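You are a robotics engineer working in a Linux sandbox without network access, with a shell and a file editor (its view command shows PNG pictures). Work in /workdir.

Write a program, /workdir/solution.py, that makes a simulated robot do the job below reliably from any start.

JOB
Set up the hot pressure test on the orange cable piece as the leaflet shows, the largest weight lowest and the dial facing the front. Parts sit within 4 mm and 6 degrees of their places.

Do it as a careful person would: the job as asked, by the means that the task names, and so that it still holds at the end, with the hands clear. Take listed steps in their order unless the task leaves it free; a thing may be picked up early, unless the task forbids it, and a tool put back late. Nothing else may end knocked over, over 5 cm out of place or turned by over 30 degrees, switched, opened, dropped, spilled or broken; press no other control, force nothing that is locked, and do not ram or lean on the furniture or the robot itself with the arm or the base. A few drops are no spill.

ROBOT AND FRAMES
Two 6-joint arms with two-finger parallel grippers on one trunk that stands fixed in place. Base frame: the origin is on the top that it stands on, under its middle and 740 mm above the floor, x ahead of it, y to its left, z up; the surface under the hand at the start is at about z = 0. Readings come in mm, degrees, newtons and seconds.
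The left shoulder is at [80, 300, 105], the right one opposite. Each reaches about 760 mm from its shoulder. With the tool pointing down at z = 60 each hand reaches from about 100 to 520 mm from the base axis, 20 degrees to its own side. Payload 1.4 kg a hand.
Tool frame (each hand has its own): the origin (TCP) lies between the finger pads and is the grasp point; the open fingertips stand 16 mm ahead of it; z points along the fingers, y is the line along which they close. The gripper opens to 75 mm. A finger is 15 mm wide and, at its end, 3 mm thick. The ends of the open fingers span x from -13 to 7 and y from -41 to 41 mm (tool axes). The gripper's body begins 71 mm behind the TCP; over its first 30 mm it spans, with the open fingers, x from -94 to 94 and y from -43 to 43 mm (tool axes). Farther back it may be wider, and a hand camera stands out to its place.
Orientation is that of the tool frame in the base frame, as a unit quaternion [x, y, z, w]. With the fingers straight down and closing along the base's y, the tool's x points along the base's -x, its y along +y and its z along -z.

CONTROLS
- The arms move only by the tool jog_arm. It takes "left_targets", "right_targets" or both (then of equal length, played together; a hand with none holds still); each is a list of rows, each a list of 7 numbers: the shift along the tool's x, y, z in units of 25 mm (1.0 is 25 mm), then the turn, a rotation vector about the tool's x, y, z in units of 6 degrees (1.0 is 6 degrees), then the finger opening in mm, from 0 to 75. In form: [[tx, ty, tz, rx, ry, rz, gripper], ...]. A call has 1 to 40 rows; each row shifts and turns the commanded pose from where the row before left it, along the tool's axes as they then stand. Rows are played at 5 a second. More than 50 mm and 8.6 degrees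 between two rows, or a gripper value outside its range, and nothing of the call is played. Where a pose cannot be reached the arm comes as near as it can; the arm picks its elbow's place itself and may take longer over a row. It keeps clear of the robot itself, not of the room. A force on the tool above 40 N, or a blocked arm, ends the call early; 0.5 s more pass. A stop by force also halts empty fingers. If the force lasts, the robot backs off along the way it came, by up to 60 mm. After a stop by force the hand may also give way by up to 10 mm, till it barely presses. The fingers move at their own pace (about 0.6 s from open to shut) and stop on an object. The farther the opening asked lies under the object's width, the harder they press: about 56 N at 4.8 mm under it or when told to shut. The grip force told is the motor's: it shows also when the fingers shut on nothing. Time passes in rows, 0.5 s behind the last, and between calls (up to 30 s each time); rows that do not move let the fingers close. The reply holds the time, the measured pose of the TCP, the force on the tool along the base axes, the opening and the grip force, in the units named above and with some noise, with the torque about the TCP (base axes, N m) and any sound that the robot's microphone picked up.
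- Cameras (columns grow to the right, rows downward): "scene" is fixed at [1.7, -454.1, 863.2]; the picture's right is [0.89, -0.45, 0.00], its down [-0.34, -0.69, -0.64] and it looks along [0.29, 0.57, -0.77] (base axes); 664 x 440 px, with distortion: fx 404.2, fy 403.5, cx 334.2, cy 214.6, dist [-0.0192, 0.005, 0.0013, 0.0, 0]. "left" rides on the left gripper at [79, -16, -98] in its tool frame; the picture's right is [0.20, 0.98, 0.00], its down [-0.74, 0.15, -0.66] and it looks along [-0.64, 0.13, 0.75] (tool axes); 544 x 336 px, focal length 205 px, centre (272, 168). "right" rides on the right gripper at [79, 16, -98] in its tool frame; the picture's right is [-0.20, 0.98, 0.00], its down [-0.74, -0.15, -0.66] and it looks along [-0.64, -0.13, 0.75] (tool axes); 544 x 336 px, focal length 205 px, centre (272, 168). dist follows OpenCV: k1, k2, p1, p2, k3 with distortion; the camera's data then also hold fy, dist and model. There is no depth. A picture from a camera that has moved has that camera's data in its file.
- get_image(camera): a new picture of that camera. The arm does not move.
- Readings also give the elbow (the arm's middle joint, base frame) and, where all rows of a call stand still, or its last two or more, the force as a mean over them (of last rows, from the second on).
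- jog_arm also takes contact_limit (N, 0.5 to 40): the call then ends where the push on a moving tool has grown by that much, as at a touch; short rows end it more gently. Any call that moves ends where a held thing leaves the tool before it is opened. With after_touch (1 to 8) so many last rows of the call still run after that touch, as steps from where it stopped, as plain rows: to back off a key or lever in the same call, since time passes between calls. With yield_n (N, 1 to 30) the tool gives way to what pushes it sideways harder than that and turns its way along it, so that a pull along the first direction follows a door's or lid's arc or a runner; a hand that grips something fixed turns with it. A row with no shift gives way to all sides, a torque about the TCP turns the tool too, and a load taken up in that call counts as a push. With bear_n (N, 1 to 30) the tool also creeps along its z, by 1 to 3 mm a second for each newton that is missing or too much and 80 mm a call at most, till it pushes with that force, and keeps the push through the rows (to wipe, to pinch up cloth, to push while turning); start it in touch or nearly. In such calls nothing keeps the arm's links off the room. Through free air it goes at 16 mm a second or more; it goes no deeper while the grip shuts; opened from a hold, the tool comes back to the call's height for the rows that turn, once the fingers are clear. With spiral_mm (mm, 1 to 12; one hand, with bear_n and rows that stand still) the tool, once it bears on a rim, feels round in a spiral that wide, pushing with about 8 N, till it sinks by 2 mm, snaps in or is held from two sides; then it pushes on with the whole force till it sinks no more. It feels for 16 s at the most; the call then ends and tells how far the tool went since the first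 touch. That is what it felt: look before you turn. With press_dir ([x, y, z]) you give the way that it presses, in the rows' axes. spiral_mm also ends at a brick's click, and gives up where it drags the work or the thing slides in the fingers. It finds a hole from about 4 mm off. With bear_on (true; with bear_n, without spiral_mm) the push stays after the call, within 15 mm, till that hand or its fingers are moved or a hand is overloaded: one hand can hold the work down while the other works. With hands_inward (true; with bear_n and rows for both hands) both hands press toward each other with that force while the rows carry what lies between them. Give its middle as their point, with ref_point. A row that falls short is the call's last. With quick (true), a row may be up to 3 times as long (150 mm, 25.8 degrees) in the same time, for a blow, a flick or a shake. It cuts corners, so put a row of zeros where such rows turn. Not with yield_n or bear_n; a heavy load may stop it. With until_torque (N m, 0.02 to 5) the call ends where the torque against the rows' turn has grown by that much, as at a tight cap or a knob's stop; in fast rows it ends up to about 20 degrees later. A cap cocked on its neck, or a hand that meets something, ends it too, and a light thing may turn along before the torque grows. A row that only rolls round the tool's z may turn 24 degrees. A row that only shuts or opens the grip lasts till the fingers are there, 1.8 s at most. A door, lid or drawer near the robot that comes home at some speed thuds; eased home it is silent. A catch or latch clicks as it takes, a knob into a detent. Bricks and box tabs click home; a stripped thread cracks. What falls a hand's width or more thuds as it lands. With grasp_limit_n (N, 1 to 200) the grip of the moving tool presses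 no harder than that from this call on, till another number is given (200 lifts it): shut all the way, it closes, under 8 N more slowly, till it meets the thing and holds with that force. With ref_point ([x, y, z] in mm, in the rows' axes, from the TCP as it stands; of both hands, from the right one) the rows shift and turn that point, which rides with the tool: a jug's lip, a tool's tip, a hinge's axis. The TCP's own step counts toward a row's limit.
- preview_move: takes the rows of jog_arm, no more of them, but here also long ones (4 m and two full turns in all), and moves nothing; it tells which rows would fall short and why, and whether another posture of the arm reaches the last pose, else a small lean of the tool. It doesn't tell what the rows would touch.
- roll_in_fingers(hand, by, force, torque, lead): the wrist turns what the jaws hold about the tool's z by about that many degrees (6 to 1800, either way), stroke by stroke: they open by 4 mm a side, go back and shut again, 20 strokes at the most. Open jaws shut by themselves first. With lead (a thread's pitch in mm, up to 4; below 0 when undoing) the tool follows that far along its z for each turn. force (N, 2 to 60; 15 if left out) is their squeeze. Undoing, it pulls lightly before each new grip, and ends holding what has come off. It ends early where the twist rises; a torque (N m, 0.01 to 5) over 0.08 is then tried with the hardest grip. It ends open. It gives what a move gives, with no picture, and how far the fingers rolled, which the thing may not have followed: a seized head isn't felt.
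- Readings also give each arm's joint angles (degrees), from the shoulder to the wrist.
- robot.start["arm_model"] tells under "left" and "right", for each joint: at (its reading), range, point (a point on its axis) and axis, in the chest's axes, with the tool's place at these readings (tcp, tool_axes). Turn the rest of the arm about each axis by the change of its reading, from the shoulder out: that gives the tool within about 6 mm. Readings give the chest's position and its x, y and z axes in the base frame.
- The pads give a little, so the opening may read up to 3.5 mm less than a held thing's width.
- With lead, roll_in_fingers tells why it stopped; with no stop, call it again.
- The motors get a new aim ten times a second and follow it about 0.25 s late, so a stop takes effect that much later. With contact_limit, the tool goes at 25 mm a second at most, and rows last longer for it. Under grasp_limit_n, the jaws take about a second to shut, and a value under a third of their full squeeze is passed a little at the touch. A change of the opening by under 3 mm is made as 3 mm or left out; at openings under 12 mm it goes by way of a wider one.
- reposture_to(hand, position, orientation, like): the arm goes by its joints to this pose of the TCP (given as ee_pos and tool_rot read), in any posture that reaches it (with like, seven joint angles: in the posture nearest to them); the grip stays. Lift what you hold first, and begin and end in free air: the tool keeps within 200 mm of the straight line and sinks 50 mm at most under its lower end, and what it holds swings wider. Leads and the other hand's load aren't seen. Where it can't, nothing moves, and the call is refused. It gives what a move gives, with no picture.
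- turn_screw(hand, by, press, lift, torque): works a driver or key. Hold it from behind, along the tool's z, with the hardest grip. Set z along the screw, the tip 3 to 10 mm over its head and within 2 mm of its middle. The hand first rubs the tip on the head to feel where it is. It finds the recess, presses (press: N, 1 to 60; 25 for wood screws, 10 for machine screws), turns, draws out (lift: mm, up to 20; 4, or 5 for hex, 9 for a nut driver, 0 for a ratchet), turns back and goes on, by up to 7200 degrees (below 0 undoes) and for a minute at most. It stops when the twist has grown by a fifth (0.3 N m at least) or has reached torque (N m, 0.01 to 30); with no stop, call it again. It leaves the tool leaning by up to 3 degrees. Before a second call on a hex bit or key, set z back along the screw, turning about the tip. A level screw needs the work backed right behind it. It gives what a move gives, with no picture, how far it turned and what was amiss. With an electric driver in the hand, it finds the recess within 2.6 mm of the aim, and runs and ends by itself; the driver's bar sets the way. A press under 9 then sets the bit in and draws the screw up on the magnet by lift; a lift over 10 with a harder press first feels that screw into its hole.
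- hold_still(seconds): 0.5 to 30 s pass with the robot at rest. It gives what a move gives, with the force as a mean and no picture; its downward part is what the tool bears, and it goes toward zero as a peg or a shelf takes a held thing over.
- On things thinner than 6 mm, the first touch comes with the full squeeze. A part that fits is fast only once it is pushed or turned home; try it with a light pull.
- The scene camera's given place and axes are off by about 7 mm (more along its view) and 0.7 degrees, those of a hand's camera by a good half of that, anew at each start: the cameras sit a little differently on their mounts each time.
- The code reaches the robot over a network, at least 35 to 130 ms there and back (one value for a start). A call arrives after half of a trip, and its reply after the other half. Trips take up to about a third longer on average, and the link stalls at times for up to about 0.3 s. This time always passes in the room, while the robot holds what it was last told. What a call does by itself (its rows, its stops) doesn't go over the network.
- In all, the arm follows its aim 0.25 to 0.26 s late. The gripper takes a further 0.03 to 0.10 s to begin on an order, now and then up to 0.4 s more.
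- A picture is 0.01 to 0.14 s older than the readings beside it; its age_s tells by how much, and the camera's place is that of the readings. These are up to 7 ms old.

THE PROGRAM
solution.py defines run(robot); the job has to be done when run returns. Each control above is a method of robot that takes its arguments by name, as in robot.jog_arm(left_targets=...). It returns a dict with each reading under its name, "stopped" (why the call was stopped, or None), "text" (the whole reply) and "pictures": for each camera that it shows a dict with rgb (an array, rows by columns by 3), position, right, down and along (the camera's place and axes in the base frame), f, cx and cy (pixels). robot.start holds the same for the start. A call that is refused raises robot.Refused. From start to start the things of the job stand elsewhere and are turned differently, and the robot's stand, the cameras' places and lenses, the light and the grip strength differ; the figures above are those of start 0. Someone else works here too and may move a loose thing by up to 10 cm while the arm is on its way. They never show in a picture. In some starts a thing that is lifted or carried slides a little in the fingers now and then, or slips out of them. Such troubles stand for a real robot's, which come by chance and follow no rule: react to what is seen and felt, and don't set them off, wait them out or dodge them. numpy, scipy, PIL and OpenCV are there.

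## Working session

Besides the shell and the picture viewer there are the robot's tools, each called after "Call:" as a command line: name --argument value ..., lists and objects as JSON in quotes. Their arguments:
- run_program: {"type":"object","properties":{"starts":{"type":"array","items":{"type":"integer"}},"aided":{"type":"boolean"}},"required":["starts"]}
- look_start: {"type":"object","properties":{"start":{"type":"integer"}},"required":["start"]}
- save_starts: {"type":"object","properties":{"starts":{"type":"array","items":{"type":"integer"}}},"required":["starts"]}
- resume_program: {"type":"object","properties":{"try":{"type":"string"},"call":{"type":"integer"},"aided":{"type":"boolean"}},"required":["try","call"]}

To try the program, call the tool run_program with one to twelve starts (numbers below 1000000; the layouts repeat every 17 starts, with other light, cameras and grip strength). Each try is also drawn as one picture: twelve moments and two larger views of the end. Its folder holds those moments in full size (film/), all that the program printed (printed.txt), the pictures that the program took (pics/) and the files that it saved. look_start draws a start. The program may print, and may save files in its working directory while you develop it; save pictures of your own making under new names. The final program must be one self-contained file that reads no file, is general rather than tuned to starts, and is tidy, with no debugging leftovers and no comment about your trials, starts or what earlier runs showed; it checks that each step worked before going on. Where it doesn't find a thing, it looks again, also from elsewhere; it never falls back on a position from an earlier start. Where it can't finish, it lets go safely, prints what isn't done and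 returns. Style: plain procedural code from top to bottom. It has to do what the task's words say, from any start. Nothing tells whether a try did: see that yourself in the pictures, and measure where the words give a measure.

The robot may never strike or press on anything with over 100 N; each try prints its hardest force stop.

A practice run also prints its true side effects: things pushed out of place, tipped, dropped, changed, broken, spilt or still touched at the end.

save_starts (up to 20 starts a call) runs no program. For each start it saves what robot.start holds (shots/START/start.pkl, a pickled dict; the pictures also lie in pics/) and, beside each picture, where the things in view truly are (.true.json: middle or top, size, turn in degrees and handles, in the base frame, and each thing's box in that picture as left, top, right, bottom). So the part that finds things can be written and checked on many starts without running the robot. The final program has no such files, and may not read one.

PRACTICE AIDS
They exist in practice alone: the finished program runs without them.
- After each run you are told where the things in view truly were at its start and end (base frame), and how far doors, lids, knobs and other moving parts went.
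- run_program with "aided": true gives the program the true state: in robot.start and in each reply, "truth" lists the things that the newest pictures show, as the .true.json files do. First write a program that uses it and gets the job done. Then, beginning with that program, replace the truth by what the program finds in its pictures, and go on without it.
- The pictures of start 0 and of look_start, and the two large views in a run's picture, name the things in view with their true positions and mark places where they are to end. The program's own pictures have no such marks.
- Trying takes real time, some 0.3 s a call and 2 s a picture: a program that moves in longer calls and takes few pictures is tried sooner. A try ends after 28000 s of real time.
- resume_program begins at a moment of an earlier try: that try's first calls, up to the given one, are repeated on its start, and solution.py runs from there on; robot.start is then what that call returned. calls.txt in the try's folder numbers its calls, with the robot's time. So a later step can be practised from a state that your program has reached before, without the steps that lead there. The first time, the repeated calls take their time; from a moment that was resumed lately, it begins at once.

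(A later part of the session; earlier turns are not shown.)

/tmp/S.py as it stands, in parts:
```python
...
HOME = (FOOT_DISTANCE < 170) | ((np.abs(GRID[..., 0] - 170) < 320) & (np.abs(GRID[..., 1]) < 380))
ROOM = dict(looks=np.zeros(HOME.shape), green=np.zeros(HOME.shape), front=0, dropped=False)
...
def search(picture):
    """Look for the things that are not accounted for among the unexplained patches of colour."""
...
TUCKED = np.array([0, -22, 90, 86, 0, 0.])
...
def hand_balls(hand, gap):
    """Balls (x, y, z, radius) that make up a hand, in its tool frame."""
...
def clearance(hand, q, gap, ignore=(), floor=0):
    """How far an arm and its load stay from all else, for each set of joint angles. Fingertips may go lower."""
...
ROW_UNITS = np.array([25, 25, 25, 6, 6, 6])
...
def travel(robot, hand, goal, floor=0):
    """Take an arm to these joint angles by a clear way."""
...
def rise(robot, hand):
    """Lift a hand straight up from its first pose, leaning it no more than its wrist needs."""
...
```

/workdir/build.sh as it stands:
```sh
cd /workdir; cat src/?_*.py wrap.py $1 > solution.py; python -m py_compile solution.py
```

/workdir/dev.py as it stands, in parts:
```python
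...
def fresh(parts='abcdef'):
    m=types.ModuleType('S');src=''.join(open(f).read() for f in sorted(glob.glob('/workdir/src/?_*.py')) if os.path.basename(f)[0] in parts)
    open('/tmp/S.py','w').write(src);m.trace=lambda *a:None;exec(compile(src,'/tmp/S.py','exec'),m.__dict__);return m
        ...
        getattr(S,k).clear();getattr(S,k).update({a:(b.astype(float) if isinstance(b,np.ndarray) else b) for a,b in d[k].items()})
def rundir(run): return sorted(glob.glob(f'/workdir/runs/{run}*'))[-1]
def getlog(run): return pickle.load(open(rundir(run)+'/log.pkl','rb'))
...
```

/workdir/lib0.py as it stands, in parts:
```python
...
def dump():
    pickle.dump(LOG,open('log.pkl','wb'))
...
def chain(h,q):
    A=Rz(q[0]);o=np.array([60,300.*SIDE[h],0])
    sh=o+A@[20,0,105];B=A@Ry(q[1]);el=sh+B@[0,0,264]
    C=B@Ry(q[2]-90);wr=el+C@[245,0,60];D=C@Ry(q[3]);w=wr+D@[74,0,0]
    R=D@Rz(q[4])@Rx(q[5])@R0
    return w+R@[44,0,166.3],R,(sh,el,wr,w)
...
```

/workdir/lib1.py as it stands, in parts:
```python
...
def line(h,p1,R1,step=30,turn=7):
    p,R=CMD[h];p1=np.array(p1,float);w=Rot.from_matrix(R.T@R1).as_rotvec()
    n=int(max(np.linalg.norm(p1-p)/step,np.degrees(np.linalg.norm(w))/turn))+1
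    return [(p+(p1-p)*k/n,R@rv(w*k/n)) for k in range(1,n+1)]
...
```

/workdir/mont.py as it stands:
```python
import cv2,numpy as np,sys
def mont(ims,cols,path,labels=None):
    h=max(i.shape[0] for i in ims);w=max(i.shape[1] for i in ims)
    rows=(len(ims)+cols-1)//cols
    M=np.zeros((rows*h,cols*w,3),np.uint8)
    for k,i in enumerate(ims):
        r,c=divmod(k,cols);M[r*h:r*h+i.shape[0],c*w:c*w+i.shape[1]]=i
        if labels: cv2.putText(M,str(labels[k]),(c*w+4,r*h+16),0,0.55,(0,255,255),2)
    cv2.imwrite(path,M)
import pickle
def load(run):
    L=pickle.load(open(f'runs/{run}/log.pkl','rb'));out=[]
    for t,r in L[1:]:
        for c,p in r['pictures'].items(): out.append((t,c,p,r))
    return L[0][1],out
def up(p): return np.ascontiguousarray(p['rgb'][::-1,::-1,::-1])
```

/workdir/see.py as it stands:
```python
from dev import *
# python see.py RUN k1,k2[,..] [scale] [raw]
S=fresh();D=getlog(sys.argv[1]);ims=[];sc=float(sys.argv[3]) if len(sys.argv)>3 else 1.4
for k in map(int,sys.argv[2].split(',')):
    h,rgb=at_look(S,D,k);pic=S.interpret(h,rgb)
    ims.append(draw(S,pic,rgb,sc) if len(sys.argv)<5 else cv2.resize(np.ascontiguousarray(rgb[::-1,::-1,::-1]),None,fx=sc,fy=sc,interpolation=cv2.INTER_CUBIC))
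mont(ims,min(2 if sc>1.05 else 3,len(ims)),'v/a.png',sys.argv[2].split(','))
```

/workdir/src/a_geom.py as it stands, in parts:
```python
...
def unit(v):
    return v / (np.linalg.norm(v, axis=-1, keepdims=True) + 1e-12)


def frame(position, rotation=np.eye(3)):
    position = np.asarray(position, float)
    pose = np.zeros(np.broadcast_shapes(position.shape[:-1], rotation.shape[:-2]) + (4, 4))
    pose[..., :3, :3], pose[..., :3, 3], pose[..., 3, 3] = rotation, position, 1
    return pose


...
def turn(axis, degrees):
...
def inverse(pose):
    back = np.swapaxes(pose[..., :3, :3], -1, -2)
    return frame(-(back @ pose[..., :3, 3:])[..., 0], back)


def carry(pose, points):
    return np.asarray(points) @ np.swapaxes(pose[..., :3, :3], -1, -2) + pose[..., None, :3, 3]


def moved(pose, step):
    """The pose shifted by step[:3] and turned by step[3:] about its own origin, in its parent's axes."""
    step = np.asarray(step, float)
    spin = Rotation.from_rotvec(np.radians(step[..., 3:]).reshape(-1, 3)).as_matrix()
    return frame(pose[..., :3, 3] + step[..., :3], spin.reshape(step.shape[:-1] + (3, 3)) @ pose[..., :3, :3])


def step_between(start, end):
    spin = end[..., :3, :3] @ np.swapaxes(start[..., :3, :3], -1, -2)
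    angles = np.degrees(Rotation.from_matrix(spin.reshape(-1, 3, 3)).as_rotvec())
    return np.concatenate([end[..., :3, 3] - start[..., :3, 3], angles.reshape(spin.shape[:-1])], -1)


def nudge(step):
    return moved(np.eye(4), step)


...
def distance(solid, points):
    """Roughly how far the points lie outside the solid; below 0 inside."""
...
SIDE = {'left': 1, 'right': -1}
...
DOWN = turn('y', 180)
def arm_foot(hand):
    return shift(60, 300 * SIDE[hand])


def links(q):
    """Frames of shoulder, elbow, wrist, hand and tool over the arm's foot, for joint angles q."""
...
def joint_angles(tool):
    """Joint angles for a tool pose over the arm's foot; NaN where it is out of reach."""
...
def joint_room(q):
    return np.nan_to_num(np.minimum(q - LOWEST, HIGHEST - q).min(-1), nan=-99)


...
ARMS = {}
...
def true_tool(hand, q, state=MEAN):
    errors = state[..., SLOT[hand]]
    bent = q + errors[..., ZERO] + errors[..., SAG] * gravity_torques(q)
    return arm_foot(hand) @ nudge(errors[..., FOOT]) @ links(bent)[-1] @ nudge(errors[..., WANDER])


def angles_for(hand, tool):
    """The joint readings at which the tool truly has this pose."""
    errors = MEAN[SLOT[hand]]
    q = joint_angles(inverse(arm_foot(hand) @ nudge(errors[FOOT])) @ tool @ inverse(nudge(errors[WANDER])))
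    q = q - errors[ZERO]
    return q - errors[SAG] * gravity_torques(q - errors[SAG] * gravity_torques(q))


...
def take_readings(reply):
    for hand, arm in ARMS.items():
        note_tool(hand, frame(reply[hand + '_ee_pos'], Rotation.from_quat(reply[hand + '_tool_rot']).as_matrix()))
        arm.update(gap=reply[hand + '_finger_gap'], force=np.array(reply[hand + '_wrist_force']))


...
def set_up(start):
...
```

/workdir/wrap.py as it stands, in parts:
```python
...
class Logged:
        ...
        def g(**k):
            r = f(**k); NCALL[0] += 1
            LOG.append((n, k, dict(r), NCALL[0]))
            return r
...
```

```bash
cd /workdir && python - <<'E'
from dev import *
S=fresh()
for run,ns in(('012_start9',(171,173,193)),('012_start0',(244,268))):
    D=getlog(run)
    for n,k,r,i in D['log']:
        if i in ns: print(i,r['text'][:420].replace('\n',' | '));print('   ',[x for x in r['text'].split('\n') if ':' not in x or len(x)>90])
E
cat > cmds.py <<'E'
from dev import *
def commands(S,D):
    S.set_up(D['start']);C={h:S.ARMS[h]['reading'] for h in S.SIDE};out=[]
    for n,k,r,i in D['log']:
        if n!='jog_arm': continue
        h='left' if 'left_targets' in k else 'right';q0=S.ARMS[h]['q'];J=lambda T:S.joint_angles(S.inverse(S.arm_foot(h))@T);c0=J(C[h])
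        for row in k[h+'_targets']: C[h]=C[h]@S.nudge(np.array(row[:6])*S.ROW_UNITS)
        S.take_readings(r);out.append((i,h,len(k[h+'_targets']),c0,J(C[h]),q0,S.ARMS[h]['q']))
        if r['stopped']: break
    return out
if __name__=='__main__':
    S=fresh();D=getlog(sys.argv[1])
    for i,h,n,c0,c1,q0,q1 in commands(S,D):
        if int(sys.argv[2])<=i<=int(sys.argv[3]): print(i,h[0],n,'dc',c1-c0,'dq',q1-q0,'lag',c1-q1)
E
python cmds.py 012_start1 58 76
```

```text
171 time_s: 259.7 | left_ee_pos: [252.7, -16.1, 187.9] | left_tool_rot: [0.122, 0.899, -0.078, 0.413] | left_wrist_force: [1.1, 0.4, -1.2] | left_torque: [0.02, 0.01, -0.04] | left_finger_gap: 21.2 | left_gripper_force: 0.0 | left_joint angles: [70.6, -3.2, 0.0, 102.3, 45.1, 127.1, 42.8] | left_elbow: [62.2, 295.0, 368.8] | right_ee_pos: [179.2, -283.6, 94.9] | right_tool_rot: [-0.617, 0.779, 0.064, 0.098] | right_wrist_force: [0.0, 0.4, 2.3]
    ["right hand out of reach, approached as far as the arm can: row 17 (row 17: the arm would meet the robot's body; short by 6.0 mm and 2.0 degrees)"]
173 time_s: 261.2 | left_ee_pos: [252.7, -16.1, 188.0] | left_tool_rot: [0.122, 0.899, -0.078, 0.413] | left_wrist_force: [0.2, -1.4, -1.2] | left_torque: [-0.02, 0.05, -0.04] | left_finger_gap: 21.2 | left_gripper_force: 0.1 | left_joint angles: [70.6, -3.2, 0.0, 102.3, 45.1, 127.1, 42.8] | left_elbow: [62.2, 295.0, 368.8] | right_ee_pos: [181.5, -280.1, 87.2] | right_tool_rot: [-0.611, 0.782, 0.062, 0.103] | right_wrist_force: [1.9, -0.3, 2
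    ["right hand out of reach, approached as far as the arm can: row 2 (row 2: the arm would meet the robot's body; short by 4.0 mm and 0.0 degrees)"]
193 time_s: 292.0 | left_ee_pos: [252.1, -16.6, 190.4] | left_tool_rot: [0.121, 0.899, -0.08, 0.413] | left_wrist_force: [0.1, -0.5, -1.2] | left_torque: [-0.03, -0.02, -0.02] | left_finger_gap: 21.2 | left_gripper_force: 0.0 | left_joint angles: [70.7, -3.3, 0.0, 101.9, 45.3, 127.1, 42.9] | left_elbow: [62.2, 295.0, 368.8] | right_ee_pos: [172.8, -286.6, 150.1] | right_tool_rot: [-0.564, 0.82, 0.066, 0.076] | right_wrist_force: [-0.7, -0.1, 
    ['right hand out of reach, approached as far as the arm can: row 1 (row 1: joint 4 at its end (1 is at the shoulder); short by 34.0 mm and 4.0 degrees)']
244 time_s: 389.9 | left_ee_pos: [140.1, -198.8, 56.4] | left_tool_rot: [0.814, 0.532, -0.189, 0.135] | left_wrist_force: [0.8, 0.4, 0.7] | left_torque: [0.01, -0.03, -0.04] | left_finger_gap: 52.4 | left_gripper_force: 0.2 | left_joint angles: [78.9, 40.8, 0.0, 65.8, 50.3, 76.0, -31.8] | left_elbow: [97.0, 111.0, 305.1] | right_ee_pos: [238.9, -364.8, 259.2] | right_tool_rot: [0.173, 0.96, -0.036, 0.218] | right_wrist_force: [-0.2, -1.8, 1.3
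    []
268 time_s: 429.0 | left_ee_pos: [266.9, 285.6, 273.2] | left_tool_rot: [0.069, 0.973, -0.008, 0.221] | left_wrist_force: [0.8, 0.4, 0.6] | left_torque: [0.02, -0.01, -0.03] | left_finger_gap: 52.3 | left_gripper_force: 0.2 | left_joint angles: [4.2, -17.2, 0.0, 84.1, 87.7, 89.2, -3.8] | left_elbow: [1.8, 304.0, 356.9] | right_ee_pos: [152.3, -234.5, 87.1] | right_tool_rot: [0.857, -0.486, -0.139, -0.104] | right_wrist_force: [0.9, -0.6, 0.9]
    ["right hand out of reach, approached as far as the arm can: row 2 (row 2: the arm would meet the robot's body; short by 7.0 mm and 0.0 degrees)"]
59 l 5 dc [-2.25  3.61  2.06 -6.45  1.28 -2.03] dq [-2.1   3.46  2.02 -6.22  1.32 -1.79] lag [-0.41  0.69  0.19 -0.25  0.31 -0.79]
60 l 2 dc [-0.04  0.05  0.01 -0.06 -0.65 -0.11] dq [-0.11  0.37 -0.02 -0.04 -0.18 -0.27] lag [-0.34  0.36  0.22 -0.26 -0.16 -0.62]
62 l 4 dc [0. 0. 0. 0. 0. 0.] dq [-0.22  0.04 -0.01  0.03  0.39 -0.12] lag [-0.12  0.32  0.23 -0.29 -0.55 -0.49]
63 l 8 dc [  0.29  -1.35 -12.24  12.99   0.14   0.28] dq [ -0.    -0.69 -10.5   12.56   0.01  -0.08] lag [ 0.18 -0.35 -1.51  0.15 -0.42 -0.14]
65 r 21 dc [-91.08 -12.19  -9.41  17.66  12.41 -50.29] dq [-92.01 -10.99 -10.41  17.41  12.48 -50.99] lag [ 0.7  -0.61 -0.19  0.27 -0.31  0.54]
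66 l 26 dc [-46.94  39.9  -48.35   3.2   24.28 -31.53] dq [-46.54  38.62 -47.79   4.21  23.54 -31.14] lag [-0.29  0.93 -2.   -0.95  0.37 -0.59]
68 l 3 dc [ 0.2  -1.2   3.71 -2.44  0.05 -0.03] dq [ 0.1   0.04  2.61 -2.66  0.02 -0.16] lag [-0.19 -0.32 -0.9  -0.73  0.39 -0.46]
69 l 2 dc [-0.1  -0.02 -0.98 -0.13  0.02 -0.01] dq [-0.16 -0.11 -1.02 -0.09  0.27 -0.  ] lag [-0.13 -0.22 -0.86 -0.77  0.14 -0.46]
71 l 3 dc [ 0.14 -0.19  2.84 -1.69 -0.86  0.29] dq [ 0.08  0.13  2.65 -1.7  -0.5   0.17] lag [-0.06 -0.54 -0.68 -0.75 -0.22 -0.34]
72 l 2 dc [-0.13 -0.06 -0.94 -0.08  0.86 -0.32] dq [-0.15 -0.11 -0.58 -0.37  0.61 -0.36] lag [-0.05 -0.49 -1.04 -0.46  0.03 -0.29]
73 l 2 dc [ 0.42 -0.04  0.99 -0.02 -0.87  0.43] dq [ 0.19  0.12  0.01  0.21 -0.53  0.19] lag [ 0.18 -0.65 -0.06 -0.7  -0.31 -0.06]
74 l 2 dc [-0.38 -0.06  0.07 -0.05  0.84 -0.09] dq [-0.14 -0.08  0.48 -0.26  0.24  0.06] lag [-0.06 -0.64 -0.47 -0.48  0.29 -0.2 ]
75 l 2 dc [ 0.34 -0.05 -0.48 -0.01 -0.21 -0.33] dq [ 0.22  0.   -0.08  0.16  0.05 -0.1 ] lag [ 0.06 -0.69 -0.87 -0.65  0.03 -0.43]
```

```bash
cd /workdir && sed -i "s|return sorted(glob.glob(f'/workdir/runs/{run}\*'))\[-1\]|return sorted(glob.glob(f'/workdir/runs/{run}'))[-1]|" dev.py && python - <<'E'
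from dev import *
S=fresh()
for run in('011_start0','011_start1','012_start0','012_start1','012_start9','012_start13'):
    D=getlog(run);c=0
    for n,k,r,i in D['log']:
        t=[x for x in r['text'].split('\n') if 'reach' in x or 'short' in x]
        if t and c<5: c+=1;h='left' if 'left_targets' in k else 'right';print(run,i,t[0][-110:],r[h+'_ee_pos'],r[h+'_joint angles'])
print([k for k in r])
E
python cmds.py 012_start1 58 76
```

```text
012_start0 250 hed as far as the arm can: row 3 (row 3: the arm would meet the robot's body; short by 7.0 mm and 0.0 degrees) [139.9, -204.3, 44.4] [78.9, 42.8, 0.0, 65.1, 49.2, 75.7, -31.5]
012_start0 251 hed as far as the arm can: row 3 (row 3: the arm would meet the robot's body; short by 4.0 mm and 0.0 degrees) [139.5, -203.3, 41.7] [78.9, 42.8, 0.0, 65.7, 48.8, 75.7, -31.5]
012_start0 254 hed as far as the arm can: row 2 (row 2: the arm would meet the robot's body; short by 4.0 mm and 0.0 degrees) [138.7, -200.6, 38.7] [78.9, 43.0, 0.0, 65.8, 49.3, 75.7, -31.5]
012_start0 257 hed as far as the arm can: row 2 (row 2: the arm would meet the robot's body; short by 5.0 mm and 0.0 degrees) [139.0, -201.3, 38.9] [79.0, 43.0, 0.0, 65.8, 49.1, 75.8, -31.5]
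012_start0 260 hed as far as the arm can: row 2 (row 2: the arm would meet the robot's body; short by 3.0 mm and 0.0 degrees) [138.9, -202.0, 40.0] [79.0, 43.0, 0.0, 65.6, 49.2, 75.8, -31.5]
012_start9 171 d as far as the arm can: row 17 (row 17: the arm would meet the robot's body; short by 6.0 mm and 2.0 degrees) [179.2, -283.6, 94.9] [10.4, -37.6, 0.0, 135.5, 75.5, 78.3, -65.7]
012_start9 173 hed as far as the arm can: row 2 (row 2: the arm would meet the robot's body; short by 4.0 mm and 0.0 degrees) [181.5, -280.1, 87.2] [11.8, -37.6, 0.0, 137.2, 72.9, 78.4, -63.5]
012_start9 176 hed as far as the arm can: row 6 (row 6: the arm would meet the robot's body; short by 4.0 mm and 0.0 degrees) [180.5, -279.8, 87.8] [11.9, -37.5, 0.0, 137.0, 73.2, 78.5, -62.9]
012_start9 177 hed as far as the arm can: row 6 (row 6: the arm would meet the robot's body; short by 4.0 mm and 0.0 degrees) [179.0, -280.6, 88.7] [11.8, -37.5, 0.0, 136.8, 73.8, 78.5, -62.9]
012_start9 179 hed as far as the arm can: row 8 (row 8: the arm would meet the robot's body; short by 8.0 mm and 0.0 degrees) [180.5, -277.3, 84.8] [12.7, -37.2, 0.0, 137.6, 72.2, 78.5, -60.8]
['stopped', 'text', 'taken', 'truth', 'pictures']
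58 l 8 dc [ -0.03   1.21 -13.22  12.69   0.    -0.04] dq [ -0.15   0.7  -12.18  11.81   0.31  -0.13] lag [-0.06  0.68 -1.47  0.87  0.06  0.18]
60 l 26 dc [-65.68 -13.64  15.87 -31.02  23.65 -77.77] dq [-65.76 -12.22  14.61 -29.55  23.59 -77.41] lag [ 0.01 -0.74 -0.2  -0.61  0.12 -0.18]
62 l 2 dc [ 0.46 -0.29  2.79 -2.54 -0.73 -0.21] dq [ 0.28 -0.07  2.55 -2.11 -0.42 -0.15] lag [ 0.18 -0.95  0.04 -1.04 -0.19 -0.24]
63 l 2 dc [-0.42 -0.09 -0.77 -0.14  0.85 -0.03] dq [-0.23  0.03 -0.17 -0.24  0.53 -0.29] lag [-0.01 -1.07 -0.55 -0.94  0.12  0.02]
64 l 2 dc [ 0.43 -0.09  0.09 -0.09 -0.86  0.42] dq [ 0.25 -0.13  0.13 -0.29 -0.23  0.07] lag [ 0.17 -1.03 -0.59 -0.74 -0.5   0.38]
65 l 2 dc [-0.43 -0.07 -0.27 -0.03 -0.01  0.02] dq [-0.29 -0.47 -0.11 -0.33  0.04 -0.02] lag [ 0.04 -0.63 -0.75 -0.44 -0.55  0.42]
67 l 2 dc [ 0.19 -0.09  2.52 -1.5   0.12 -0.16] dq [ 0.13 -0.1   1.9  -1.2  -0.17  0.14] lag [ 0.1  -0.63 -0.13 -0.74 -0.26  0.12]
68 l 2 dc [-0.12  0.55 -0.96 -0.03  0.17 -0.28] dq [ 0.09  0.12 -0.37 -0.01 -0.05 -0.04] lag [-0.11 -0.2  -0.71 -0.76 -0.04 -0.13]
70 l 2 dc [-0.03 -0.54  0.92  0.01  0.54 -0.03] dq [-0.05 -0.15  0.48 -0.31  0.2  -0.25] lag [-0.09 -0.6  -0.27 -0.44  0.3   0.1 ]
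71 l 2 dc [ 0.2   0.6  -0.98  0.88 -0.27  0.44] dq [ 0.13  0.   -0.05  0.43 -0.07  0.07] lag [-0.02 -0.01 -1.2   0.01  0.09  0.47]
72 l 2 dc [-0.21  0.45 -0.07 -0.88  0.06  0.02] dq [-0.23  0.56 -0.95 -0.05  0.14  0.29] lag [-0.01 -0.11 -0.32 -0.83  0.01  0.2 ]
73 l 2 dc [ 0.43 -1.09  1.04 -0.05 -0.63 -0.43] dq [ 0.23 -0.28  0.82 -0.37 -0.23 -0.1 ] lag [ 0.19 -0.92 -0.1  -0.5  -0.38 -0.13]
74 l 2 dc [-0.42 -0.04 -0.93  0.87  0.54 -0.01] dq [-0.2  -0.07 -0.17  0.63  0.04  0.03] lag [-0.03 -0.88 -0.86 -0.26  0.11 -0.17]
75 l 5 dc [ 0.26 -0.05  3.65 -3.66  0.32 -0.06] dq [ 0.09 -0.64  2.5  -3.32  0.27 -0.5 ] lag [ 0.14 -0.28  0.3  -0.6   0.16  0.26]
```

```bash
cd /workdir && cat > fr.py <<'E'
from cmds import *
S=fresh();X=[];B=[]
for run in sys.argv[1:]:
    D=getlog(run);bad=[i for n,k,r,i in D['log'] if 'out of reach' in r['text']];C=[c for c in commands(S,D) if not bad or c[0]<bad[0]]
    grp=[]
    for c in C+[None]:
        if c is not None and np.abs(c[4]-c[3]).max()<1.6 and (not grp or grp[-1][1]==c[1]): grp.append(c);continue
        if len(grp)>=3:
            off=np.mean([g[4]-g[6] for g in grp]+[grp[0][3]-grp[0][5]],0)
            X+=[(g[4]-g[3],g[3]-g[5]-off,g[6]-g[5],off) for g in grp]
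        grp=[]
    B+=[(c[4]-c[3],c[4]-c[6]) for c in C if c[2]>5]
X=np.array(X);B=np.array(B);print(X.shape)
im=np.full((600,900,3),255,np.uint8)
for j in range(6):
    dc,l0,dq=X[:,0,j],X[:,1,j],X[:,2,j];A=np.c_[dc,l0];w=np.linalg.lstsq(A,dq,rcond=None)[0];w1=dc@dq/(dc@dc)
    big=np.abs(B[:,0,j])>4;s=np.sign(B[big,0,j]);lg=B[big,1,j]
    print(j,w,'res %.2f'%(dq-A@w).std(),'only dc %.2f res %.2f'%(w1,(dq-w1*dc).std()),'offset %.2f sd %.2f'%(X[:,3,j].mean(),X[:,3,j].std()),'big: +%.2f(%.2f) -%.2f(%.2f)'%(lg[s>0].mean(),lg[s>0].std(),lg[s<0].mean(),lg[s<0].std()))
    ox,oy=150+300*(j%3),150+300*(j//3);cv2.line(im,(ox-140,oy),(ox+140,oy),(0,0,0));cv2.line(im,(ox-140,oy+140),(ox+140,oy-140),(200,200,200))
    for a,b in zip(dc+l0,dq): cv2.circle(im,(int(ox+a*120),int(oy-b*120)),2,(200,0,0),-1)
cv2.imwrite('v/a.png',im)
E
python fr.py 011_start0 011_start1 012_start0 012_start1 012_start9 012_start13
```

```text
(298, 4, 6)
0 [0.68 0.59] res 0.07 only dc 0.59 res 0.10 offset 0.04 sd 0.15 big: +0.17(0.26) --0.09(0.27)
1 [0.33 0.33] res 0.14 only dc 0.25 res 0.18 offset -0.34 sd 0.54 big: +0.40(0.51) --0.26(0.42)
2 [0.53 0.64] res 0.21 only dc 0.42 res 0.32 offset -0.44 sd 0.35 big: +0.23(0.39) --0.57(0.51)
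3 [0.63 0.79] res 0.20 only dc 0.54 res 0.31 offset -0.36 sd 0.50 big: +0.14(0.51) --0.51(0.58)
4 [0.6  0.54] res 0.12 only dc 0.50 res 0.16 offset -0.11 sd 0.51 big: +0.30(0.25) --0.35(0.25)
5 [0.52 0.63] res 0.11 only dc 0.44 res 0.15 offset 0.01 sd 0.20 big: +0.26(0.34) --0.22(0.27)
```

View /workdir/v/a.png

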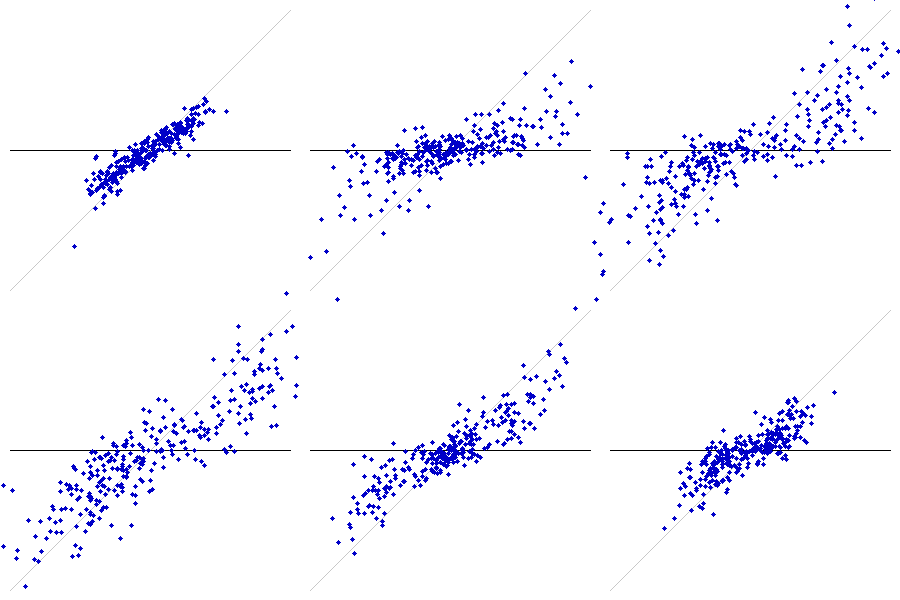

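```bash
cd /workdir && cat > e2.py <<'E'
def _run(robot):
    set_up(robot.start); ROOM['space'] = np.full(HOME.shape, 500.)
    for hand in SIDE: rise(robot, hand)
    for hand in SIDE: travel(robot, hand, TUCKED)
    rnd = np.random.default_rng(0); out = []
    for it in range(260):
        hand = 'left' if it % 2 else 'right'; s = SIDE[hand]
        while True:
            c = [(60, 300 * s), (60, 300 * s), (60, -300 * s), (-20, 0)][rnd.integers(4)]
            a = rnd.uniform(0, 6.3); p = np.array([*(c + rnd.uniform(40, 110) * np.array([np.cos(a), np.sin(a)])), rnd.uniform(15, 60)])
            T = frame(p) @ turn('z', rnd.uniform(0, 360)) @ turn('y', -rnd.uniform(0, 45)) @ DOWN @ turn('z', rnd.choice([0, 0, 0, 180, 90, -90]))
            d = np.array([np.cos(a), np.sin(a), rnd.uniform(0, 1)])
            way = frame(np.outer(np.linspace(170, 0, 28), unit(d))) @ T
            q = angles_for(hand, way)
            if joint_room(q).min() < 3 or np.abs(np.diff(q, axis=0)).max() > 12: continue
            pre = np.linspace(ARMS[hand]['q'], q[0], 13)[1:-1]
            if clearance(hand, np.vstack([pre, q[:1]]), 75, floor=-100).min() > 60: break
        Q = np.vstack([pre, q]); chain = np.array([ARMS[hand]['command'], *(arm_foot(hand) @ links(Q)[-1])])
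        steps = step_between(np.eye(4), inverse(chain[:-1]) @ chain[1:]) / ROW_UNITS; gap = float(rnd.choice([20, 75]))
        try: r = robot.preview_move(**{hand + '_targets': np.c_[steps, np.full(len(steps), gap)].tolist()})
        except robot.Refused as e: print('refused', e); continue
        out.append((hand, Q, gap, r['text']))
        if it < 3: print(r['text'][-700:], list(r))
    pickle.dump(out, open('pv.pkl', 'wb'))
E
bash build.sh e2.py
```

```text
(no output)
```

Call:
run_program --starts '[0]' --aided true

```text
start 0: the program ran to its end; ended at 46 s after 264 calls; force stops 0; side effects: none; picture: runs/013_start0/film.png
truly, at the start (base frame, mm): guide rod middle [388.0, 454.0, 83.0], turned -104.0 degrees; guide rod middle [376.0, 406.0, 83.0], turned -104.0 degrees; cable test piece middle [412.0, -302.0, 31.0], turned -7.0 degrees; load yoke middle [469.0, 67.0, 37.0], turned 174.0 degrees; large ring weight middle [165.0, -126.0, 6.0], turned -69.0 degrees; medium ring weight middle [286.0, -73.0, 5.0], turned -113.0 degrees; small ring weight middle [140.0, -208.0, 4.0], turned -76.0 degrees; gauge bridge middle [153.0, 290.0, 11.0], turned -78.0 degrees; dent gauge middle [394.0, 265.0, 10.0], turned -35.0 degrees; drilled plywood holder middle [373.0, 396.0, 24.0], turned -104.0 degrees; plywood yoke rest middle [423.0, -215.0, 17.0], turned -97.0 degrees; pressure rig base middle [300.0, 80.0, 22.0], turned -90.0 degrees; leaflet middle [669.0, 93.0, 133.0], turned -92.0 degrees
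truly, at the end (base frame, mm): guide rod middle [388.0, 454.0, 83.0], turned -104.0 degrees; guide rod middle [376.0, 406.0, 83.0], turned -104.0 degrees; cable test piece middle [412.0, -302.0, 31.0], turned -7.0 degrees; load yoke middle [469.0, 67.0, 37.0], turned 174.0 degrees; small ring weight middle [140.0, -208.0, 4.0], turned -76.0 degrees; gauge bridge middle [153.0, 290.0, 11.0], turned -78.0 degrees; dent gauge middle [394.0, 265.0, 10.0], turned -35.0 degrees; drilled plywood holder middle [373.0, 396.0, 24.0], turned -104.0 degrees; plywood yoke rest middle [423.0, -215.0, 17.0], turned -97.0 degrees; pressure rig base middle [300.0, 80.0, 22.0], turned -90.0 degrees
right hand would fall short: row 27, 28, 29, 30, 31, 32, 33, 34, 35, 36, 37, 38, 39 (row 27: the arm would meet the robot's body; short by 7.0 mm and 0.0 degrees; no clear posture reaches the last pose from here) ['stopped', 'text', 'right hand would fall short', 'truth', 'pictures']
left hand would fall short: row 32, 33, 34, 35, 36, 37, 38, 39 (row 32: the arm would meet the robot's body; short by 4.0 mm and 0.0 degrees; no clear posture reaches the last pose from here; it does with the tool turned by [6.0, -14.0, 3.0] degrees about the base axes) ['stopped', 'text', 'left hand would fall short', 'truth', 'pictures']
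right hand would fall short: row 30, 31, 32, 33, 34, 35, 36, 37, 38, 39 (row 30: the arm would meet the robot's body; short by 6.0 mm and 0.0 degrees; no clear posture reaches the last pose from here) ['stopped', 'text', 'right hand would fall short', 'truth', 'pictures']
[264 6s] end
```

```bash
cd /workdir && cat > pv.py <<'E'
from dev import *
import re
S=fresh();S.set_up(getlog('013_start0')['start']);O=pickle.load(open('runs/013_start0/pv.pkl','rb'));R=[]
from collections import Counter
print(Counter(re.sub(r'[\d.]+','',re.search(r'\(row \d+: ([^;]*)',t).group(1)) if 'row' in t and 'short' in t else t[-40:] for h,Q,g,t in O))
for h,Q,g,t in O:
    m=re.search(r"\(row (\d+): the arm would meet the robot's body",t)
    if not m: continue
    k=int(m.group(1))-1;q=Q[k];T=S.true_tool(h,q);b=S.hand_balls(h,75);P=S.carry(T,b[:,:3])
    d=np.array([S.distance(s,P)-b[:,3] for s in S.FRAMEWORK]);i,j=np.unravel_index(d.argmin(),d.shape)
    own=(i>=2) and (i>=4)==(h=='left')
    R.append((('pole','plate','foot','post','foot','post')[i]+('own' if own else ''),round(d.min()),g,b[j,:3].round(),P[j,2].round()))
for kind in sorted({r[0] for r in R}):
    rr=[r for r in R if r[0]==kind];print(kind,len(rr))
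    for nm,f in(('cam',lambda p:p[0]>20),('fing',lambda p:p[0]<=20 and p[2]>-68),('body',lambda p:p[0]<=20 and p[2]<=-68)):
        print('   ',nm,sorted((r[1],int(r[4])) for r in rr if f(r[3])))
E
python pv.py
```

```text
Counter({"the arm would meet the robot's body": 252, 'every row is in reach': 5, 'the arm would meet the other arm': 3})
footown 44
    cam []
    fing [(-16, 21), (-4, 35), (5, 27), (9, 54), (11, 55), (11, 56), (12, 57), (13, 41), (15, 47), (15, 60), (16, 57), (16, 61), (16, 61), (18, 60), (18, 63), (19, 59), (19, 63), (19, 64), (19, 64), (21, 60), (21, 62), (22, 67), (27, 71), (30, 73), (31, 69), (32, 33), (34, 73), (36, 81), (37, 77), (38, 81), (38, 82), (40, 80), (40, 83), (40, 84), (40, 85), (43, 67), (45, 90), (46, 89), (49, 49), (51, 56), (52, 40)]
    body [(12, 71), (37, 76), (42, 66)]
plate 5
    cam []
    fing [(5, 11), (12, 18), (13, 17), (13, 19), (22, 28)]
    body []
pole 35
    cam [(-19, 158), (-16, 161), (-13, 147), (-11, 120), (-7, 119), (3, 93), (8, 167)]
    fing [(-14, 148), (-13, 150), (-13, 160), (-9, 148), (-8, 144), (-7, 148), (-3, 148), (16, 117), (17, 86), (19, 116)]
    body [(-25, 177), (-22, 191), (-20, 173), (-10, 142), (-10, 160), (-9, 124), (-6, 131), (-6, 145), (-4, 169), (-1, 163), (8, 124), (8, 136), (9, 160), (10, 84), (10, 101), (12, 85), (12, 100), (14, 140)]
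post 2
    cam []
    fing [(19, 164), (34, 181)]
    body []
postown 166
    cam [(-9, 144), (-9, 157), (-9, 160), (-7, 138), (-7, 143), (-7, 162), (-6, 157), (-4, 159), (-4, 164), (-4, 165), (-3, 166), (-3, 166), (-3, 166), (-2, 160), (-2, 167), (-1, 145), (-1, 168), (0, 135), (0, 156), (0, 164), (0, 169), (1, 145), (1, 153), (1, 169), (2, 156), (2, 171), (2, 171), (3, 134), (3, 135), (3, 145), (3, 160), (4, 140), (4, 147), (4, 151), (4, 170), (4, 173), (4, 173), (4, 173), (5, 136), (6, 175), (6, 175), (7, 139), (7, 176), (8, 126), (8, 145), (9, 140), (9, 141), (9, 159), (10, 128), (10, 157), (10, 179), (11, 140), (11, 164), (11, 180), (11, 180), (11, 180), (12, 131), (12, 157), (13, 101), (13, 121), (13, 124), (13, 132), (13, 161), (13, 182), (15, 98), (15, 113), (15, 139), (15, 184), (17, 96), (17, 113), (17, 186), (17, 186), (18, 117), (19, 188), (20, 189), (20, 189), (21, 128), (21, 133), (21, 145), (23, 186), (24, 159), (26, 152), (26, 195), (28, 154), (28, 197), (29, 140), (39, 208)]
    fing [(3, 150), (9, 138), (11, 147), (13, 136), (13, 144), (14, 124), (15, 142), (16, 137), (17, 113), (17, 114), (17, 121), (18, 108), (18, 129), (20, 121), (22, 117), (23, 121), (29, 130), (32, 139), (34, 128), (35, 123), (38, 132), (41, 134), (43, 124)]
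    body [(-10, 161), (0, 159), (0, 163), (1, 149), (2, 186), (3, 161), (4, 96), (5, 161), (7, 112), (8, 156), (8, 159), (9, 134), (10, 143), (10, 160), (10, 165), (11, 83), (11, 119), (11, 132), (12, 108), (12, 115), (12, 160), (13, 146), (13, 151), (14, 106), (14, 150), (14, 158), (15, 140), (15, 141), (16, 150), (17, 114), (17, 123), (17, 138), (17, 138), (17, 148), (17, 156), (18, 104), (18, 133), (19, 120), (19, 126), (19, 136), (19, 137), (19, 144), (20, 129), (20, 129), (20, 139), (20, 142), (20, 152), (21, 99), (21, 115), (22, 140), (23, 135), (25, 126), (26, 119), (28, 144), (30, 126), (37, 146)]
```

```bash
cd /workdir && cat > pv2.py <<'E'
from dev import *
import re
from scipy.optimize import least_squares
S=fresh();S.set_up(getlog('013_start0')['start']);O=pickle.load(open('runs/013_start0/pv.pkl','rb'));R=[];G=[]
for h,Q,g,t in O:
    m=re.search(r"\(row (\d+): the arm would meet the robot's body; short by ([\d.]+)",t)
    if not m: continue
    k=int(m.group(1))-1
    if k<12: continue
    a,b=S.true_tool(h,Q[k-1]),S.true_tool(h,Q[k]);f=min(float(m.group(2))/6.3,1.3);T=S.moved(b,f*S.step_between(b,a))
    if h=='left': M=np.diag([1,-1,1,1.]);T=M@T@M
    R.append(T);G.append(g)
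R=np.array(R);G=np.array(G);pole=np.hypot(R[:,0,3]+20,R[:,1,3])<np.hypot(R[:,0,3]-60,abs(R[:,1,3])-300)
print(len(R),pole.sum())
def cyl(P,c,r,H):
    a=np.hypot(P[...,0]-c[0],P[...,1]-c[1])-r;b=P[...,2]-H
    return np.where((a>0)&(b>0),np.hypot(a,b),np.maximum(a,b))
def parts(p,T):
    s=np.linspace(0,1,7)[:,None];out=[]
    for a,b,r in(([p[0],0,p[1]],[-44,0,-166],p[2]),([p[3],0,p[4]],[p[5],0,p[6]],p[7]),([p[8],p[9],p[10]],[p[8],p[9],p[10]],p[11]),([p[14],-p[15],p[16]],[p[14],p[15],p[16]],p[17])):
        P=S.carry(T,np.array(a)*s+np.array(b)*(1-s));out.append(np.minimum(cyl(P,(60,-300),p[12],p[13]),cyl(P,(60,-300),p[18],p[19])).min(1)-r)
    return np.array(out)
T=R[~pole&(R[:,1,3]<0)];best=None;rnd=np.random.default_rng(0)
p0=np.array([-44,-80,50,0,10,-44,-60,40,79,16,-98,25,45,160,-44,40,-80,30,50,60.])
for it in range(25):
    x0=p0+rnd.normal(size=len(p0))*12*(it>0)
    r=least_squares(lambda p:np.r_[parts(p,T).min(0),(p-p0)*.03],x0,loss='soft_l1',f_scale=2)
    if best is None or r.cost<best.cost: best=r
p=best.x;d=parts(p,T);print(p.round());print(np.percentile(d.min(0),[0,2,10,50,90,98,100]),np.bincount(d.argmin(0)))
for g in(20,75): print(g,np.median(d.min(0)[G[~pole&(R[:,1,3]<0)]==g]))
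E
OMP_NUM_THREADS=1 python pv2.py
```

```text
252 40
[ -26.    4.  201.   -0.   10.  -44.  -60.   40.   94.   22. -104.  160.  -81.   77.    0.   53.  -52.  163.  147. -166.]
[-27.93 -17.66  -8.21  -0.09  13.11  20.25  26.79] [67  0 62 81]
20 -0.1043022051699154
75 -0.07733404108427067
```

```bash
cd /workdir && cat > pv3.py <<'E'
exec(open('pv2.py').read().split('def parts')[0])
T=R[~pole&(R[:,1,3]<0)];g=G[~pole&(R[:,1,3]<0)]
Q=S.joint_angles(S.inverse(S.arm_foot('right'))@T);L=S.inverse(S.arm_foot('right')@S.turn('z',Q[:,0]))
# look at where the base axis lies in the tool frame
im=np.full((700,1400,3),255,np.uint8)
for o,(i,j) in zip((350,1050),((0,1),(0,2))):
    for b in S.hand_balls('right',75): cv2.circle(im,(int(o+60+b[i]*2),int(350+(b[j]+60*(j==2))*2)),int(b[3]*2)+1,(190,190,190))
    for t,q in zip(T,Q):
        lean=np.degrees(np.arccos(-t[2,2]))
        p=S.carry(S.inverse(t),[[60,-300,100]])[0]
        if (j==1 and -140<p[2]<-30) or (j==2 and abs(p[1])<50):cv2.circle(im,(int(o+60+p[i]*2),int(350+(p[j]+60*(j==2))*2)),4,(int(np.clip(-p[2]*2,0,255)),0,255-int(np.clip(-p[2]*2,0,255))),-1)
cv2.imwrite('v/a.png',im)
def box(P,lo,hi):
    d=np.maximum(np.array(lo)-P,P-np.array(hi));return np.linalg.norm(np.maximum(d,0),axis=-1)+np.minimum(d.max(-1),0)
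for gap in(0,75):
  for cam in(0,1):
    b=S.hand_balls('right',gap);b=b if cam else b[:-10];P=S.carry(L@T,b[:,:3]);W=S.carry(T,b[:,:3])-[60,-300,0]
    def f(p): return np.array([(cyl(P,(p[0],0),p[1],p[2])-b[:,3]).min(1),(box(W,(p[3],-p[4],-9),(p[5],p[4],p[6]))-b[:,3]).min(1)])-p[7]
    p0=np.array([10,50,140,-40,60,40,40,15.]);best=None;rnd=np.random.default_rng(0)
    for it in range(8):
        r=least_squares(lambda p:np.r_[f(p).min(0),(p-p0)*.03],p0+rnd.normal(size=8)*15*(it>0),loss='soft_l1',f_scale=2)
        if best is None or r.cost<best.cost: best=r
    d=f(best.x);print(gap,cam,best.x.round(),np.percentile(d.min(0),[0,2,10,50,90,98,100]),np.bincount(d.argmin(0)))
E
OMP_NUM_THREADS=1 python pv3.py
```

```text
252 40
0 0 [ 100.   65.  203. -225.  275.  284.  147.  -77.] [-15.41  -8.2   -0.67  -0.16   1.47  10.62  26.75] [ 13 197]
0 1 [  50.   90.  225. -174.  248.  198.  146.  -77.] [-18.76  -8.83  -1.66  -0.14   2.08  10.06  39.57] [ 31 179]
75 0 [ 157.   76.  141. -187.  233.  237.  143.  -75.] [-15.68  -8.53  -0.74  -0.17   1.48  13.51  26.12] [  4 206]
75 1 [ 21. -27. 110.  17.  54. -21.  19.  72.] [-20.78 -11.32  -6.79   0.09   4.86   7.64  27.21] [142  68]
```

View /workdir/v/a.png

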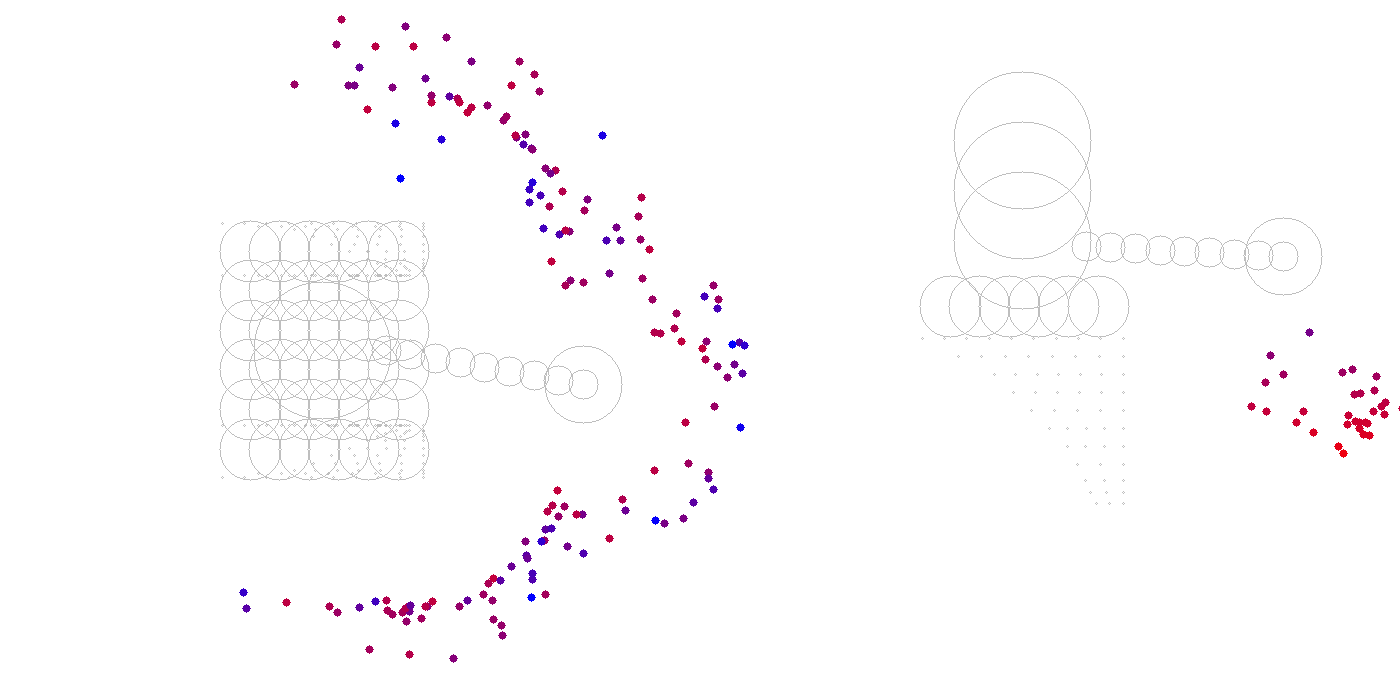

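```bash
cd /workdir && cat > pv3.py <<'E'
exec(open('pv2.py').read().split('def parts')[0])
own=~pole&(R[:,1,3]<0);T=R[own];g=G[own]
Q=S.joint_angles(S.inverse(S.arm_foot('right'))@T);L=S.inverse(S.arm_foot('right')@S.turn('z',Q[:,0]))
def box(P,lo,hi):
    d=np.maximum(np.array(lo)-P,P-np.array(hi));return np.linalg.norm(np.maximum(d,0),axis=-1)+np.minimum(d.max(-1),0)
def caps(P,a,b):
    a,b=np.array(a),np.array(b);t=np.clip((P-a)@(b-a)/((b-a)@(b-a)),0,1);return np.linalg.norm(P-a-t[...,None]*(b-a),axis=-1)
for gap in(0,75):
    b=S.hand_balls('right',gap);b[-10:,3]-=8;P=S.carry(L@T,b[:,:3]);W=S.carry(T,b[:,:3])-[60,-300,0]
    def f(p): return np.array([(caps(P,[p[0],-p[1],p[2]],[p[0],p[1],p[2]])-b[:,3]).min(1)-p[3],(box(W,(p[4],-p[5],-90),(p[6],p[5],p[7]))-b[:,3]).min(1)-p[8],(cyl(W,(0,0),p[9],p[10])-b[:,3]).min(1)-15])
    p0=np.array([20,20,105,50,-40,60,40,30,15,42,120.]);best=None;rnd=np.random.default_rng(0)
    for it in range(8):
        r=least_squares(lambda p:np.r_[f(p).min(0),(p-p0)*.05],np.clip(p0+rnd.normal(size=11)*15*(it>0),p0-14,p0+59),bounds=(p0-[25,19,40,30,70,40,40,25,15,20,90],p0+60),loss='soft_l1',f_scale=2)
        if best is None or r.cost<best.cost: best=r
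    d=f(best.x);print(gap,best.x.round(),np.percentile(d.min(0),[0,2,10,50,90,98,100]),np.bincount(d.argmin(0)))
    for gg in (20,75): print('  ',gg,np.percentile(d.min(0)[g==gg],[10,50,90]))
for t,gg in zip(R[~pole&(R[:,1,3]>0)],G): print(t[:3,3].round())
E
OMP_NUM_THREADS=1 python pv3.py
```

```text
252 40
0 [ 47.   1. 126.  34.   0. 120.   0.  25.  37.  30. 165.] [-26.3  -18.11 -10.3   -0.11   8.21  19.57  32.47] [142  42  26]
   20 [-9.44 -0.25  7.95]
   75 [-11.34   0.19   8.52]
75 [ 14.   1. 141.  44. -17.  89.  15.  41.  23.  51. 115.] [-21.4  -11.5   -5.77  -0.02   5.23   7.82  23.21] [57 56 97]
   20 [-4.76 -0.13  4.69]
   75 [-6.2   0.02  5.8 ]
[138. 193.  61.]
[117. 178.  74.]
```

```bash
cd /workdir && export OMP_NUM_THREADS=1; (python dims.py large 012_start0 012_start13; python dims.py medium 012_start0 012_start13;python dims.py small 012_start0 012_start13) > /tmp/o1 2>&1 & (python dims.py bridge 012_start13 012_start9 012_start1;python dims.py gauge 012_start13 012_start0 012_start9) >/tmp/o2 2>&1; wait; cat /tmp/o1 /tmp/o2; grep -A22 'plan medium' runs/012_start0/printed.txt | cut -c1-140; python see.py 012_start13 93,95,103,106 1.5
```

```text
large weight 30 views
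0.91 lo=0.1 hi=12.0 r=26.0 b=6.2
0.92 lo=0.1 hi=12.0 r=26.0 b=6.5
medium weight 21 views
0.95 lo=0.1 hi=9.4 r=21.0 b=6.1
0.95 lo=0.2 hi=9.4 r=21.0 b=6.4
small weight 13 views
0.94 lo=0.0 hi=8.0 r=16.0 b=6.0
0.94 lo=-0.1 hi=8.1 r=16.0 b=6.4
bridge 15 views
0.82 x=70.1 y=11.9 lo=0.2 h=12.0 br=8.6 bb=5.0 bt=22.2 hr=5.2
0.85 x=70.3 y=11.9 lo=0.4 h=12.1 br=8.6 bb=5.1 bt=22.3 hr=5.4
gauge 7 views
0.78 f=-10.1 m=-4.8 r=26.4 d=24.1 br=25.3 b=9.9 c0=-13.9 cr=6.7 s0=-37.1 sr=3.6 p0=-53.9 pr=1.7 t=54.0 tr=3.4
0.83 f=-10.4 m=-4.4 r=26.3 d=24.2 br=25.4 b=9.8 c0=-13.5 cr=6.4 s0=-37.3 sr=3.1 p0=-53.5 pr=1.7 t=54.1 tr=3.3
[204 31s] plan medium weight 91.66 left 42
[207 31s]    look 62 l bas+85/47 res+99/89 yok+85/74 med+96/67 sma+98/36 out+89/51
[207 31s] pick medium weight 28 off [-0.  0. -0. -0.  0. -0.] to go [  3.8  -8.7 -77.2   0.2   0.5   0. ]
[213 32s]    look 63 l bas+87/67 res+98/27 yok+82/60 med+98/83 sma+98/38 out+63/16
[213 32s] pick medium weight 0 off [-0.  0. -0.  0.  0. -0.] to go [  2.1  -4.  -28.6   0.    0.2   0. ]
[216 32s]    look 64 l bas+77/89 med+96/95 sma+98/22
[216 32s] pick medium weight 0 off [-0.  -0.  -0.   0.   0.  -0.1] to go [ 0.2 -0.9 -1.   0.2  0.1  0. ]
[217 32s] gap 40.4 42
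[219 32s]    look 65 l bas+84/66 res+98/40 yok+93/54 med+98/55 sma+96/37
[219 32s] place medium weight merit 22.73
[221 33s]    look 66 l bas+80/113 res+92/46 cab+98/70 yok+74/82 lar+90/65 med+93/51 out-45/38 inn+86/44
[221 33s] over [-2.   1.4 21.2  0.2  0.6 -0.1]
[223 34s]    look 67 l bas+87/109 res+92/43 cab+99/71 yok+76/74 lar+86/60 med+92/45 out+56/45 inn+87/46
[223 34s] over [-1.2  0.8  7.1  0.3  0.5  0.1]
[228 34s]    look 68 l bas+76/112 res+94/43 cab+96/73 yok+73/73 lar+83/54 med+91/44 out+56/48 inn+79/51
[228 34s] over [-0.7  0.8  2.9 -0.1  0.2 -0.1]
[232 34s] before [ 0.2  0.4  2.4  0.2 -0.1  0.1] [ 1.2 -1.9  0. ]
[233 34s] entered [ 0.4 -0.7 -9.2 -0.2  0.  -0. ] [ 1.3 -2.3 -0.5]
[234 34s]    look 69 l bas+81/110 res+98/35 cab+98/78 yok+71/73 lar+81/45 med+94/38 out+86/45 inn+91/55
[234 34s] seen [ 0.   0.3 -9.4 -0.   0.1  0.1] [ 1.3 -2.3 -0.5]
[235 34s] down [ 1.1 -1.3 -2.2 -0.3 -0.2  0. ] [ 1.5 -2.1  3.6]
[236 35s]    look 70 l bas+74/110 res+98/17 cab+97/84 yok+86/140 lar+89/21 med+75/25 out+98/27 inn+77/60
[236 35s] seen [ 0.4  0.1 -2.5 -0.2 -0.2  0. ] [ 1.5 -2.1  3.6]
```

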